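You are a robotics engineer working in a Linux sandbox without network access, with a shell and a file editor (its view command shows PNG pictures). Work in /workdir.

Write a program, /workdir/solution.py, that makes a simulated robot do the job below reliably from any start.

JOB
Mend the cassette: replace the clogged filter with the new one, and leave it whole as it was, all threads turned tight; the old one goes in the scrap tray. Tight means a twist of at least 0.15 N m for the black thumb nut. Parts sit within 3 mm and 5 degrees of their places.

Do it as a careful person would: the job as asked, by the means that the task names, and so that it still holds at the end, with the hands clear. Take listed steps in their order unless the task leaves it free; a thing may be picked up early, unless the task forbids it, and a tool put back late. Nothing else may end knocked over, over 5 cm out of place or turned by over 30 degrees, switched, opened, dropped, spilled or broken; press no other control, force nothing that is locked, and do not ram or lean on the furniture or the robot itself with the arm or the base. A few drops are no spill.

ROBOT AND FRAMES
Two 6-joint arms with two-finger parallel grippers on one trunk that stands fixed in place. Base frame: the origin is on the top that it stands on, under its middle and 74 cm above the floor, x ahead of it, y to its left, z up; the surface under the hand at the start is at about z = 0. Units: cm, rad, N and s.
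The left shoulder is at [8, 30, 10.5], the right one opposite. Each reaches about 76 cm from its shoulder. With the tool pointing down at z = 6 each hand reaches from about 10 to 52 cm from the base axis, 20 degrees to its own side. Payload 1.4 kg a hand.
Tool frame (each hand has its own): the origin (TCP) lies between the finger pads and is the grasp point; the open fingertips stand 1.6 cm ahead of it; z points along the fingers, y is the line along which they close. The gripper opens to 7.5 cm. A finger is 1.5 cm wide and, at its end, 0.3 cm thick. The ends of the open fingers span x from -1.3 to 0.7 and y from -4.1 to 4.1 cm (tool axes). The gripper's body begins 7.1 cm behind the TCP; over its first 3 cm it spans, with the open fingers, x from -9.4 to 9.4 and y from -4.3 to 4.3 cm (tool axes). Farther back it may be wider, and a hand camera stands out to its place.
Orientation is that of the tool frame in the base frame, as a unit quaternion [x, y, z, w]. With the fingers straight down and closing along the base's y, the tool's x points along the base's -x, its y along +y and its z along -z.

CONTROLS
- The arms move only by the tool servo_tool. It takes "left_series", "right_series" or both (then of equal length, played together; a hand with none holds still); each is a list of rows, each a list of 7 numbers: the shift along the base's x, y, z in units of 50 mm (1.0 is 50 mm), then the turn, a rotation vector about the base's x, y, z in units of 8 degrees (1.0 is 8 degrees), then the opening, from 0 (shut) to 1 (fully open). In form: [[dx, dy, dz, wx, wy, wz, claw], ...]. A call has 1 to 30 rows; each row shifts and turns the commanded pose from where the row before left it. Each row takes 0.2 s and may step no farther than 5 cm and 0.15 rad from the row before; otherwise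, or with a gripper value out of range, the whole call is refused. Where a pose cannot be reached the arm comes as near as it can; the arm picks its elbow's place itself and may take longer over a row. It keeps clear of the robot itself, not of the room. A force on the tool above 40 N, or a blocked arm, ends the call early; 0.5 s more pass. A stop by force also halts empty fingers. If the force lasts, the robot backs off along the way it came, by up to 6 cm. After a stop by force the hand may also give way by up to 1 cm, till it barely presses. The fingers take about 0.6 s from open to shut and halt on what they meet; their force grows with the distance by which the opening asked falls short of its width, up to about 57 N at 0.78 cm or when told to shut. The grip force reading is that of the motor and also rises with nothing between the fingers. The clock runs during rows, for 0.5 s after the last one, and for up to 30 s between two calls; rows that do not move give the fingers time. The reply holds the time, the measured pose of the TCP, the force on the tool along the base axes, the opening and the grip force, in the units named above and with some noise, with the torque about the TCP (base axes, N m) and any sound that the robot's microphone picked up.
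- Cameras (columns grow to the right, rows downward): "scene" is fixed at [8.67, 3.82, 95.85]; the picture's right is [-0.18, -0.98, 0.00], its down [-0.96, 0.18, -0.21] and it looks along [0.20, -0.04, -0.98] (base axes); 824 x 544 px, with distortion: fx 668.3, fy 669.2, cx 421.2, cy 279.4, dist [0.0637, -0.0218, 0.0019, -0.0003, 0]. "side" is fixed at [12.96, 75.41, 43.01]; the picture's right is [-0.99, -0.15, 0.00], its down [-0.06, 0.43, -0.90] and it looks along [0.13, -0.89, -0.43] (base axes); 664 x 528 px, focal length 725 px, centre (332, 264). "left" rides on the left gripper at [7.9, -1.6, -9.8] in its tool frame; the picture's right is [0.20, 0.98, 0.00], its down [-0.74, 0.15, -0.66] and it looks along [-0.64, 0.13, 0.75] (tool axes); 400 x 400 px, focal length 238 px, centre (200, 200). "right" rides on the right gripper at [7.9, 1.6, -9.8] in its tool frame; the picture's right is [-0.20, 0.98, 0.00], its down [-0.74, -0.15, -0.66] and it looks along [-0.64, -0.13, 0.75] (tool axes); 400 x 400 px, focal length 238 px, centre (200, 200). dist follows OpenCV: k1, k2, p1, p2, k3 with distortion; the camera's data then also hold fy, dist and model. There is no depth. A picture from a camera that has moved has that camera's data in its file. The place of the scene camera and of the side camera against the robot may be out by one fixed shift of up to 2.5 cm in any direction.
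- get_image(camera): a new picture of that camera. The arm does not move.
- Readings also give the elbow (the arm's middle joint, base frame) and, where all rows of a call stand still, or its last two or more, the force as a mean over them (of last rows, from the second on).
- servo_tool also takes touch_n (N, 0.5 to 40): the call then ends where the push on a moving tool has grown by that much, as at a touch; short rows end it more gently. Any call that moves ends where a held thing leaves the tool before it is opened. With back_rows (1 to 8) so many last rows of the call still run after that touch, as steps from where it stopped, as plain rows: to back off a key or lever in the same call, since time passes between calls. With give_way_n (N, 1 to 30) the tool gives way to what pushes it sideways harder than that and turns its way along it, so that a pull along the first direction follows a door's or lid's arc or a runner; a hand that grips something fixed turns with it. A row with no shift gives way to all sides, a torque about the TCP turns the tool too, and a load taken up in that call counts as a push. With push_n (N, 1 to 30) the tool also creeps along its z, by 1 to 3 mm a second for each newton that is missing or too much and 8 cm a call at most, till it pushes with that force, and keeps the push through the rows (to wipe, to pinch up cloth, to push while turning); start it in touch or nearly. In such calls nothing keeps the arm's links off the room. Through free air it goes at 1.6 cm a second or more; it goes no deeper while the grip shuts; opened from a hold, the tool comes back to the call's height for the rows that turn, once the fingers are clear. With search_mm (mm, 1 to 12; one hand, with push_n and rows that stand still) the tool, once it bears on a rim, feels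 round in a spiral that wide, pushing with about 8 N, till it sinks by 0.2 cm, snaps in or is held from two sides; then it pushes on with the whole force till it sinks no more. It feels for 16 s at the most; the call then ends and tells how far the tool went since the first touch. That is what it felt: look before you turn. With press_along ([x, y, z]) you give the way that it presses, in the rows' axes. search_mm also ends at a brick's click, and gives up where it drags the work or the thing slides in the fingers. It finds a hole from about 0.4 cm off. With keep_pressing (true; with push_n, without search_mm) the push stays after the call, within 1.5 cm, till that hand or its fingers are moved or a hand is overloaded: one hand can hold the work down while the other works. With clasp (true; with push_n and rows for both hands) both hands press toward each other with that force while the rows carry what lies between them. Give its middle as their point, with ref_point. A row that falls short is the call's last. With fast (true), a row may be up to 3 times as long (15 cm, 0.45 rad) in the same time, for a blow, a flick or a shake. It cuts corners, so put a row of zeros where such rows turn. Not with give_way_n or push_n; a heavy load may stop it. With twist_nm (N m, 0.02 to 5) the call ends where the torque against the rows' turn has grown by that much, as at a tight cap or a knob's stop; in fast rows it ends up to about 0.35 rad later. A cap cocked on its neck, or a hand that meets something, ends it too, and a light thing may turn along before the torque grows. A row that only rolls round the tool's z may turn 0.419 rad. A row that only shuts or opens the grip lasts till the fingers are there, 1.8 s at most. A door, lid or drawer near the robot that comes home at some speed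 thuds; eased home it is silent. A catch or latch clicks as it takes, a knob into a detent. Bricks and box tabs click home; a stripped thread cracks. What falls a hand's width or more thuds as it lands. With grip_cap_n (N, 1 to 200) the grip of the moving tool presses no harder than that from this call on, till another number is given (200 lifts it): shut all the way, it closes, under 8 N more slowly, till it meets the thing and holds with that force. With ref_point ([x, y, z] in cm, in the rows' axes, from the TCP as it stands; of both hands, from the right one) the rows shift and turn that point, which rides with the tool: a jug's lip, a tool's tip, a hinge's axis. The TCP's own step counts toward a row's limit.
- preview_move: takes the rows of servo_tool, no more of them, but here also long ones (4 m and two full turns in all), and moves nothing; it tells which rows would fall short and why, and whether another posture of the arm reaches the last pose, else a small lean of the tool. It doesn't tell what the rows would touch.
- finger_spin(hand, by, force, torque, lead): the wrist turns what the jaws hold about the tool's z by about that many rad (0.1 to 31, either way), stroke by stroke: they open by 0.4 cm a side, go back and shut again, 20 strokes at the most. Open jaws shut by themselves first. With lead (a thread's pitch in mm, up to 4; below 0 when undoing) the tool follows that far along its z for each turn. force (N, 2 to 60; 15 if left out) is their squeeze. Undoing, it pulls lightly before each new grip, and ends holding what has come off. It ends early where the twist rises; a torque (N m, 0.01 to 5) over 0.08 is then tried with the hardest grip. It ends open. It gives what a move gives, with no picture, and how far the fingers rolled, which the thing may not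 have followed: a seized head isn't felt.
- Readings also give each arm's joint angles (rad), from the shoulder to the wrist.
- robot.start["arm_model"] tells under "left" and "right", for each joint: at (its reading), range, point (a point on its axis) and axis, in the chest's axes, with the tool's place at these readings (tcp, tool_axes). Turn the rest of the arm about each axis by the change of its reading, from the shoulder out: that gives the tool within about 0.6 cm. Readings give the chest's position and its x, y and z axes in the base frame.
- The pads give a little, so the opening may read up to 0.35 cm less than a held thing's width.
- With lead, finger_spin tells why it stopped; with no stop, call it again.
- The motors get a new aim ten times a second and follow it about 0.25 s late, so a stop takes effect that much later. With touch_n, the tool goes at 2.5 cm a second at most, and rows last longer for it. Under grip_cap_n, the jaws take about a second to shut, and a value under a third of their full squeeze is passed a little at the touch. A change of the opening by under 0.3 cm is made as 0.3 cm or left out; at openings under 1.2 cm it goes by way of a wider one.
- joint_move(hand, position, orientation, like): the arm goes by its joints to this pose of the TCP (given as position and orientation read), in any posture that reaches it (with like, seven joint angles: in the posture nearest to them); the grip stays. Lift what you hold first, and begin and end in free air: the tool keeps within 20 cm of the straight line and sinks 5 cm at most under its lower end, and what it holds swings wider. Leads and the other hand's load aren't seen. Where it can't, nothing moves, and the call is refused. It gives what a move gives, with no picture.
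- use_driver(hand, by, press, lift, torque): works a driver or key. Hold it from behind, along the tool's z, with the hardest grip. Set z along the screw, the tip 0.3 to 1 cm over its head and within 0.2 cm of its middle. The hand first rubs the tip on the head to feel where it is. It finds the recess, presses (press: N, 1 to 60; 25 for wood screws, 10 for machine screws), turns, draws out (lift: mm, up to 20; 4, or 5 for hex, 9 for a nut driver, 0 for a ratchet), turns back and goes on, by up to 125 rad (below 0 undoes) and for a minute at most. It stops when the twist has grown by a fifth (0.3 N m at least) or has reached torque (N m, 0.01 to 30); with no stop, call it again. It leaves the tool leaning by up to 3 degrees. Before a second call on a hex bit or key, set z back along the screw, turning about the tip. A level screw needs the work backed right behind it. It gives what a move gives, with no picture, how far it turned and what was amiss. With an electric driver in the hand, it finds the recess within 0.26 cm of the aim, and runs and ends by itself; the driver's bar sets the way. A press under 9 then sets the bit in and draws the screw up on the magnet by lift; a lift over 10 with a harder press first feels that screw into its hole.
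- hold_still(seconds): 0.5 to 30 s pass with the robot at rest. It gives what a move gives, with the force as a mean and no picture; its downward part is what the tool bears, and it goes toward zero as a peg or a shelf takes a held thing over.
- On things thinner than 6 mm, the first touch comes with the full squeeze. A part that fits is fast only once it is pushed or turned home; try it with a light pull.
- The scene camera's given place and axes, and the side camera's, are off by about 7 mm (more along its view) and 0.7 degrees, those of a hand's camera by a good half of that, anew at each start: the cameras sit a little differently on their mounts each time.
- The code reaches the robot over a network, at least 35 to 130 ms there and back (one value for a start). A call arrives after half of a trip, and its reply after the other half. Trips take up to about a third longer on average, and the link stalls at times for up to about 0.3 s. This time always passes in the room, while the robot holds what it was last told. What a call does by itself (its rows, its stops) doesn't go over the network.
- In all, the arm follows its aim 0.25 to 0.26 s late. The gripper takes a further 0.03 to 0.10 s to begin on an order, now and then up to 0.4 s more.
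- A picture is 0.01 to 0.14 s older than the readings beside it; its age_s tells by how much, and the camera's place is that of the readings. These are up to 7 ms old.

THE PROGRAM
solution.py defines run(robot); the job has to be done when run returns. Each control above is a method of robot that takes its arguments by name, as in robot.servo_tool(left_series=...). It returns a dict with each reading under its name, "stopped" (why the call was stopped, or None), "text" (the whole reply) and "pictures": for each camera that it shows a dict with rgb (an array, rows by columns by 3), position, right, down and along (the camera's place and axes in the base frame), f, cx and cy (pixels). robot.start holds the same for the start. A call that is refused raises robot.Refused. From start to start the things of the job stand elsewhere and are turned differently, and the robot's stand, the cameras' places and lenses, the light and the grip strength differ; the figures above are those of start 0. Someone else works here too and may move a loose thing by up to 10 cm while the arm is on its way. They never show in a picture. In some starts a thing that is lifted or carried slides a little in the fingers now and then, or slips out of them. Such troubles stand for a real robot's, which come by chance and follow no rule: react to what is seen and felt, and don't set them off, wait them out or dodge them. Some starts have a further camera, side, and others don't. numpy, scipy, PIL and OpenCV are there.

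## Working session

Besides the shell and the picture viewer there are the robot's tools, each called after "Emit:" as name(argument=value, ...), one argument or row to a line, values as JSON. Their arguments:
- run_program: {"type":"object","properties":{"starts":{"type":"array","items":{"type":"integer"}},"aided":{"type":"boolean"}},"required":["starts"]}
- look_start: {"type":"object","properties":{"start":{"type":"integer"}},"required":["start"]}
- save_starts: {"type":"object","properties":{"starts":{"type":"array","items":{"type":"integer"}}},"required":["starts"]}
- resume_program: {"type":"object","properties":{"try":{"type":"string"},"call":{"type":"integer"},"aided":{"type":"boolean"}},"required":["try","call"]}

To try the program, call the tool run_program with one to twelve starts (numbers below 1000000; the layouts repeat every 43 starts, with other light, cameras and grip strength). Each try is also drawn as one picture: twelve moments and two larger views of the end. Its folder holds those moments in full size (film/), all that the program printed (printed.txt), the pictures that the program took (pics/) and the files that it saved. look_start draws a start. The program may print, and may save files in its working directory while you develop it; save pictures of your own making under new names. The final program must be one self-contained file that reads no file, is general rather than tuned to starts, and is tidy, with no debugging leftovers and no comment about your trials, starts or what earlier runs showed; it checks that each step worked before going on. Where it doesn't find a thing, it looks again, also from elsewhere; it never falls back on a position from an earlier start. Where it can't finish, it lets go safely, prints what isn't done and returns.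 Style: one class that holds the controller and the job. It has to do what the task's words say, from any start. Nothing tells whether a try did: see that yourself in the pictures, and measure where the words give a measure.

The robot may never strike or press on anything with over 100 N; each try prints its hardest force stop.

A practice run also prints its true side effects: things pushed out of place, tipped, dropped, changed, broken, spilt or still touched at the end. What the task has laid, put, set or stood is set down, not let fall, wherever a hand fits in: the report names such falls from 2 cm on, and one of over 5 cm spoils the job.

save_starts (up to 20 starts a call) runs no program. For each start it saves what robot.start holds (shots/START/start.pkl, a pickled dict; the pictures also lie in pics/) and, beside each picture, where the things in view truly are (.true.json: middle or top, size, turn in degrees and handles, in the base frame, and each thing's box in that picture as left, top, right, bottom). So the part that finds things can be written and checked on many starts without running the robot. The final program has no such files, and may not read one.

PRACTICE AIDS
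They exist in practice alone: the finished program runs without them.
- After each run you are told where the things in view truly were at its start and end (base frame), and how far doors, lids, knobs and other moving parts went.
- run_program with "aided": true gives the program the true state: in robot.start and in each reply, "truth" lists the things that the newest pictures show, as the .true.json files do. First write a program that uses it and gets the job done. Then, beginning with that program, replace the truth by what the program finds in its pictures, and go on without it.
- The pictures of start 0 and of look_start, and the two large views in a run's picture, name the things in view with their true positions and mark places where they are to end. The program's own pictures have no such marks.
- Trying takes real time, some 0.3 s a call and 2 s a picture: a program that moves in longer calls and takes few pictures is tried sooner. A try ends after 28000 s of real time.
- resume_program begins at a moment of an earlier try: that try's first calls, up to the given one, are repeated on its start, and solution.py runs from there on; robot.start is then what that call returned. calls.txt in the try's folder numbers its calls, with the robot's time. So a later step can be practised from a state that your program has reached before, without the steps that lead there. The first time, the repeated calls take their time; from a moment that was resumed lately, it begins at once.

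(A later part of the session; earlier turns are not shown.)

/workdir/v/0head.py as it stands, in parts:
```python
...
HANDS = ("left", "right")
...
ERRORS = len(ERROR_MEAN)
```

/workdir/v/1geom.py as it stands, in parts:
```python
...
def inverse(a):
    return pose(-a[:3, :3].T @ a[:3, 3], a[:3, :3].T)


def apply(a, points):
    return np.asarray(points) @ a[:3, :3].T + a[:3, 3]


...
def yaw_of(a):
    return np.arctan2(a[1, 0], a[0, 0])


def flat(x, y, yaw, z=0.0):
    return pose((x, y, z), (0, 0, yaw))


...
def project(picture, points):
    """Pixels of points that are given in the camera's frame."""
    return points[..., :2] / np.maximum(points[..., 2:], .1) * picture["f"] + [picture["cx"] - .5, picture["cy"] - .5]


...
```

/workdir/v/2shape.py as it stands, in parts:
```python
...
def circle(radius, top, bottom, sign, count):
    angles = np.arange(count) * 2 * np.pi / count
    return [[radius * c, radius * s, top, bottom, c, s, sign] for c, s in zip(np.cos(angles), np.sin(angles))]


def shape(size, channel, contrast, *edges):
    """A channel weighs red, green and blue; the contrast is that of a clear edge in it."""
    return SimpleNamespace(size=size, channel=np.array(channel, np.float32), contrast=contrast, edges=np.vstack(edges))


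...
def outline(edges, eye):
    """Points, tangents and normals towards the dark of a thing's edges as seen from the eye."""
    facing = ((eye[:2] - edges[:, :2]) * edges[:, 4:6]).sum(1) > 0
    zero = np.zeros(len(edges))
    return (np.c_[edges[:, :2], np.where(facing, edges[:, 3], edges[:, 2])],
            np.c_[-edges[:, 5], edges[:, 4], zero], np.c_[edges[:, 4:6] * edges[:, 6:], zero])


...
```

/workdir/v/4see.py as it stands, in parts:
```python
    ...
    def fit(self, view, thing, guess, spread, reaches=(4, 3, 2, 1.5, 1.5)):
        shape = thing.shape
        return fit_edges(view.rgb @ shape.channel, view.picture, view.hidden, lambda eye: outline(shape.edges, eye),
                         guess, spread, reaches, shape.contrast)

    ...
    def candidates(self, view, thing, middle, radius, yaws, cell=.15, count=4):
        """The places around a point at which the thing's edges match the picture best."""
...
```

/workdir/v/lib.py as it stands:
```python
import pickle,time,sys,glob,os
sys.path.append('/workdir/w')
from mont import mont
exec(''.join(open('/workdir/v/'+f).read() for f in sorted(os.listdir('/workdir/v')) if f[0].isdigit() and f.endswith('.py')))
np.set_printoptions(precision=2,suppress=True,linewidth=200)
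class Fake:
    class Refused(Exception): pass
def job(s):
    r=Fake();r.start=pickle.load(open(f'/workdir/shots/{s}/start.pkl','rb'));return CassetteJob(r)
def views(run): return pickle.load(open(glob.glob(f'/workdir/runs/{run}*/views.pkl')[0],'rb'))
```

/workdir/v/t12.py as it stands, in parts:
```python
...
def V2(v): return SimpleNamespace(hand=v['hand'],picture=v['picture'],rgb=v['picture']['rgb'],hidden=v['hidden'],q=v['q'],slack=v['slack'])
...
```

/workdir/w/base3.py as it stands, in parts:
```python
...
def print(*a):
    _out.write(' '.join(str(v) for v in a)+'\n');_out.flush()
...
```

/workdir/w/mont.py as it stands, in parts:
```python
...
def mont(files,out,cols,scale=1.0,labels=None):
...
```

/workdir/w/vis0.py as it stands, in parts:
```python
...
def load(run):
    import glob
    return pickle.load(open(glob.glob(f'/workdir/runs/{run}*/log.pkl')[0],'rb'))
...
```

```bash
cd /workdir/v; cat > t13.py <<'E'
from t12 import *
V=views('020_start0');x=job(0)
def test(i,n,tn,level):
    v=V[i];w=V2(v);g=x.things[n];g.level=level;x.state[:2*ERRORS]=v['state'][:2*ERRORS]
    t=v['truth'][tn] if tn!='nuts' else v['truth']['nuts'][n=='left nut']
    T=flat(*t['centre'][:2],np.radians(t['yaw']+(90 if 'tray' in n else 0)),level)
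    eye=x.eye(w.hand,w.q,w.slack)
    C=x.candidates(w,g,T[:2,3],4,[0] if 'nut' in n else yaw_of(T)+np.arange(-.1,.11,.02),.1 if 'nut' in n else .15,3)
    f=max([x.fit(w,g,inverse(eye)@c,np.diag([.3,.3,.1,.005,.005,.03])**2) for c in C],key=lambda f:f.matched.sum())
    P=eye@f.pose
    print(i,n,w.hand,'shown %.2f share %.2f'%(f.shown.mean(),f.share),'cand0',(C[0]-P)[:2,3],'P',P[:3,3],'yaw %.2f'%np.degrees(yaw_of(P)),'truth',t['centre'],t['yaw'],'sd',np.sqrt(np.diag(f.spread))[[0,1,5]]*[10,10,57])
    im=cv2.resize(w.rgb[...,::-1],None,fx=2,fy=2,interpolation=cv2.INTER_CUBIC)
    pts=project(w.picture,apply(f.pose,outline(g.shape.edges,inverse(f.pose)[:3,3])[0]))*2+.5
    for p,sh,m in zip(pts,f.shown,f.matched):
        if sh: cv2.circle(im,tuple(np.rint(p).astype(int)),2,(0,255,0) if m else (0,0,255),-1)
    return im[:560]
if __name__=='__main__':
    ims=[test(i,'screen','dust screen',2.7) for i in (17,18,19)]+[test(i,'screen','dust screen',0) for i in (25,26,27)]+[test(i,'clogged filter','clogged filter',1.1) for i in (28,29,30,31)]+[test(i,'frame','cassette frame',0) for i in range(42,47)]+[test(i,'new filter','new filter',0) for i in (47,48,49)]
    mont(ims,'m0.png',5,.42)
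E
python3 t13.py
```

```text
17 screen right shown 0.88 share 0.96 cand0 [-0.02 -0.  ] P [25.17 -3.5   2.75] yaw -87.48 truth [25.6, -3.5, 3.1] -88.0 sd [0.08 0.11 0.08]
18 screen right shown 0.80 share 0.99 cand0 [0.05 0.08] P [25.25 -3.43  2.79] yaw -87.37 truth [25.6, -3.5, 3.1] -88.0 sd [0.12 0.04 0.04]
19 screen right shown 0.79 share 0.93 cand0 [-0.01  0.01] P [25.16 -3.51  2.69] yaw -87.57 truth [25.6, -3.5, 3.1] -88.0 sd [0.05 0.08 0.07]
25 screen right shown 0.92 share 0.68 cand0 [0.08 0.05] P [16.47 -8.15  0.15] yaw -89.52 truth [16.4, -8.1, 1.2] -89.0 sd [0.13 0.32 0.14]
26 screen right shown 0.79 share 1.00 cand0 [0.03 0.34] P [16.07 -7.99  0.73] yaw -88.93 truth [16.4, -8.1, 1.2] -89.0 sd [0.12 0.05 0.04]
27 screen right shown 0.83 share 0.74 cand0 [-0.04  0.13] P [15.84 -7.93  0.38] yaw -88.77 truth [16.4, -8.1, 1.2] -89.0 sd [0.15 0.11 0.08]
28 clogged filter right shown 0.90 share 0.99 cand0 [-0.12  2.66] P [25.12 -3.56  1.09] yaw -87.74 truth [25.6, -3.6, 1.9] -88.0 sd [0.1  0.14 0.13]
29 clogged filter right shown 0.81 share 0.99 cand0 [-0.13  2.6 ] P [25.13 -3.5   1.12] yaw -87.53 truth [25.6, -3.6, 1.9] -88.0 sd [0.3  0.07 0.05]
30 clogged filter right shown 0.85 share 1.00 cand0 [-0.09  2.54] P [25.09 -3.59  1.13] yaw -87.41 truth [25.6, -3.6, 1.9] -88.0 sd [0.07 0.15 0.07]
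31 clogged filter right shown 0.96 share 0.88 cand0 [-0.03  0.74] P [25.18 -3.59  1.19] yaw -87.46 truth [25.6, -3.6, 1.9] -88.0 sd [0.06 0.06 0.03]
42 frame right shown 0.92 share 0.97 cand0 [-0.05  0.04] P [25.2  -3.54 -0.07] yaw -87.70 truth [25.6, -3.5, 2.8] -88.0 sd [0.08 0.09 0.09]
43 frame right shown 0.68 share 0.92 cand0 [-0.08  0.32] P [25.23 -3.67  0.1 ] yaw -87.56 truth [25.6, -3.5, 2.8] -88.0 sd [0.32 0.05 0.06]
44 frame right shown 0.70 share 0.93 cand0 [ 0.01 -0.02] P [25.14 -3.48  0.  ] yaw -87.50 truth [25.6, -3.5, 2.8] -88.0 sd [0.07 0.1  0.07]
45 frame left shown 0.91 share 0.97 cand0 [-0.09 -0.04] P [25.24 -3.61 -0.08] yaw -87.60 truth [25.6, -3.5, 2.8] -88.0 sd [0.08 0.09 0.08]
46 frame left shown 0.78 share 0.98 cand0 [0.01 0.07] P [25.14 -3.72  0.04] yaw -87.62 truth [25.6, -3.5, 2.8] -88.0 sd [0.08 0.13 0.05]
47 new filter left shown 0.95 share 1.00 cand0 [-0.07 -0.01] P [31.72 24.26  0.11] yaw -150.43 truth [32.1, 24.4, 0.8] -151.0 sd [0.09 0.13 0.12]
48 new filter left shown 0.78 share 1.00 cand0 [0.11 0.17] P [31.84 24.23  0.2 ] yaw -150.48 truth [32.1, 24.4, 0.8] -151.0 sd [0.28 0.07 0.05]
49 new filter left shown 0.84 share 1.00 cand0 [-0.04  0.1 ] P [31.84 24.3   0.14] yaw -150.25 truth [32.1, 24.4, 0.8] -151.0 sd [0.08 0.18 0.08]
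```

View /workdir/v/m0.png

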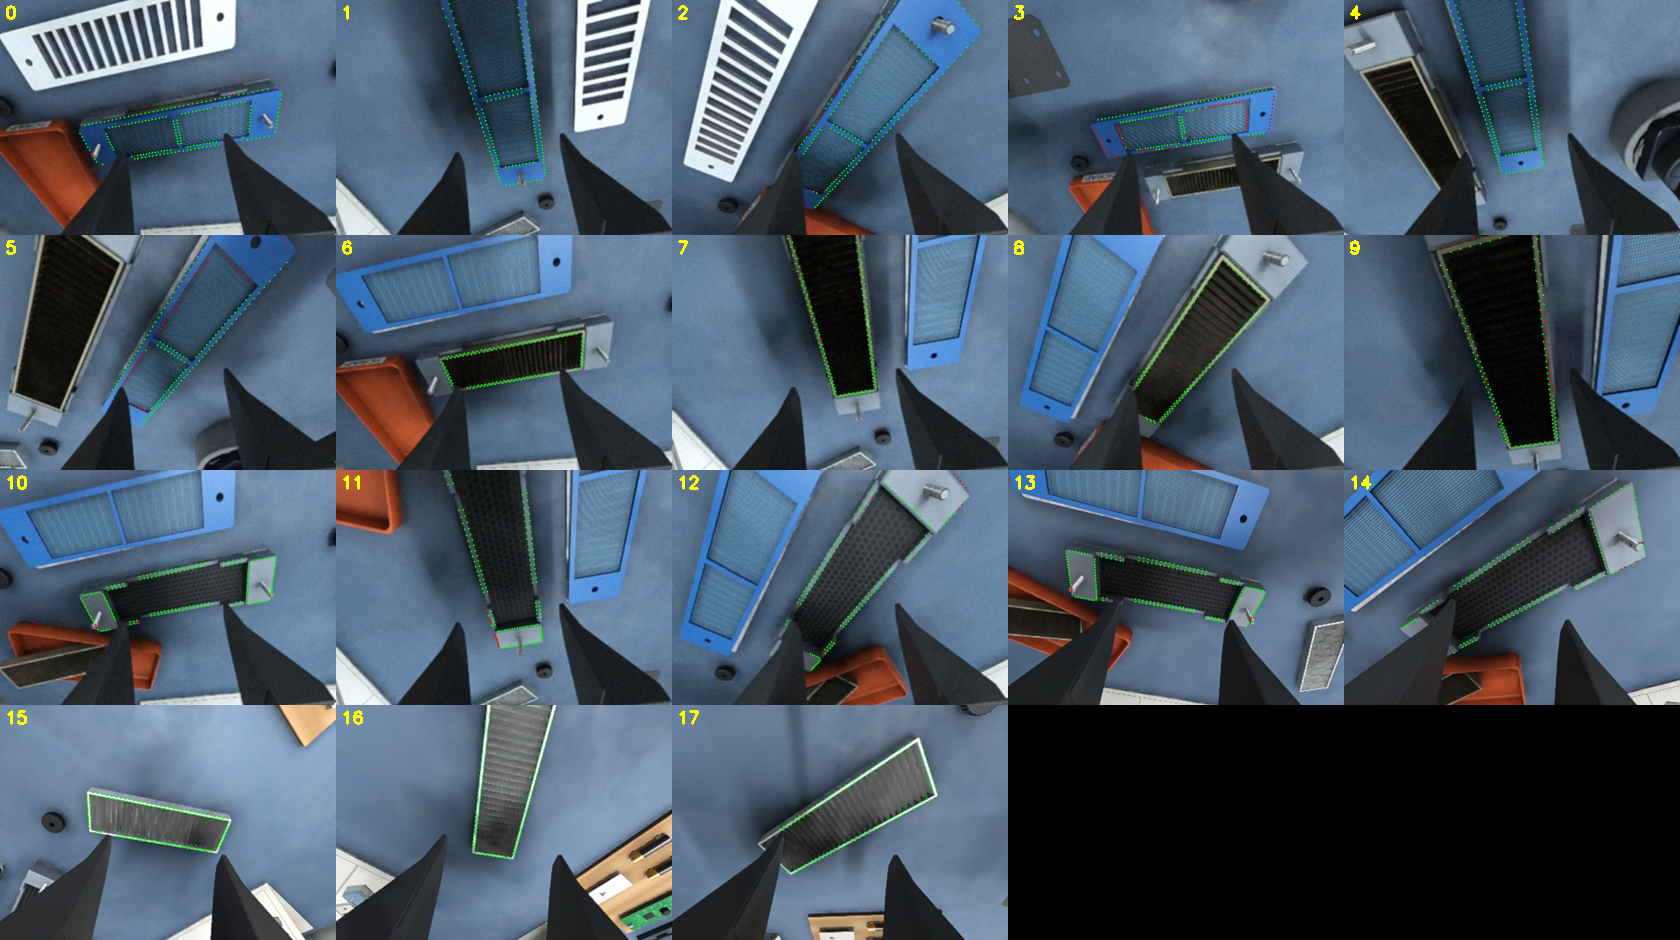

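```bash
cd /workdir/v; cat > t14.py <<'E'
from t12 import *
ims=[]
for s in (7,39,23,21,12,2):
    V=views(f'024_start{s}')
    for i in (0,3,5):
        v=V[i];im=cv2.GaussianBlur(v['picture']['rgb'].astype('f'),(0,0),1.5)+4
        u=np.log(im[...,2]/im[...,0]);w=np.log(im[...,1]/im[...,0])
        ok=~v['hidden'];t=ok&(u>.25)
        if i==3: print(s,'u',np.percentile(u[t],[2,10,50,90,98]),'w/u',np.percentile((w/u)[t],[2,50,98]),'white',np.median(u[ok&(im.min(2)>170)]))
        ims+=[v['picture']['rgb'][:310,:,::-1].copy(),cv2.applyColorMap(np.clip(u*300+40,0,255).astype('u1'),cv2.COLORMAP_TURBO)[:310]]
mont(ims,'m0.png',6,.55)
import json
for s in range(60):
    d=pickle.load(open(f'/workdir/shots/{s}/start.pkl','rb'));o=[]
    for h in HANDS:
        im=cv2.GaussianBlur(d['pictures'][h]['rgb'].astype('f'),(0,0),1.5)[:300]+4;u=np.log(im[...,2]/im[...,0]);t=(u>.2)&(im[...,2]>45);o+=[np.median(u[t]) if t.sum()>500 else 0]
    print('%.2f %.2f'%tuple(o),end=' | ')
E
python3 t14.py
```

```text
7 u [0.3  0.32 0.35 0.39 0.42] w/u [0.54 0.56 0.58] white -0.05278576
39 u [0.3  0.32 0.36 0.39 0.42] w/u [0.49 0.54 0.58] white -0.060395457
23 u [0.25 0.27 0.3  0.33 0.35] w/u [0.43 0.48 0.52] white -0.06667194
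21 u [0.27 0.29 0.33 0.37 0.39] w/u [0.49 0.53 0.57] white -0.07946634
12 u [0.31 0.36 0.39 0.44 0.46] w/u [0.44 0.49 0.53] white -0.034221645
2 u [0.27 0.29 0.33 0.37 0.39] w/u [0.49 0.53 0.57] white -0.07946634
0.39 0.47 | 0.37 0.41 | 0.40 0.37 | 0.42 0.42 | 0.34 0.32 | 0.37 0.36 | 0.29 0.33 | 0.35 0.34 | 0.30 0.27 | 0.31 0.25 | 0.31 0.44 | 0.41 0.40 | 0.38 0.32 | 0.30 0.29 | 0.42 0.37 | 0.48 0.48 | 0.38 0.37 | 0.32 0.23 | 0.43 0.37 | 0.48 0.40 | 0.33 0.29 | 0.33 0.33 | 0.25 0.24 | 0.28 0.27 | 0.30 0.28 | 0.31 0.23 | 0.37 0.24 | 0.24 0.26 | 0.29 0.31 | 0.32 0.25 | 0.37 0.36 | 0.30 0.29 | 0.40 0.37 | 0.25 0.27 | 0.34 0.38 | 0.21 0.23 | 0.28 0.32 | 0.22 0.26 | 0.40 0.45 | 0.35 0.33 | 0.46 0.28 | 0.36 0.45 | 0.33 0.39 | 0.43 0.39 | 0.22 0.31 | 0.39 0.41 | 0.32 0.31 | 0.26 0.30 | 0.45 0.44 | 0.24 0.26 | 0.42 0.46 | 0.21 0.21 | 0.26 0.30 | 0.34 0.38 | 0.29 0.25 | 0.38 0.34 | 0.32 0.32 | 0.40 0.46 | 0.34 0.30 | 0.33 0.48 | /workdir/v/t14.py:9: RuntimeWarning: divide by zero encountered in divide
  if i==3: print(s,'u',np.percentile(u[t],[2,10,50,90,98]),'w/u',np.percentile((w/u)[t],[2,50,98]),'white',np.median(u[ok&(im.min(2)>170)]))
```

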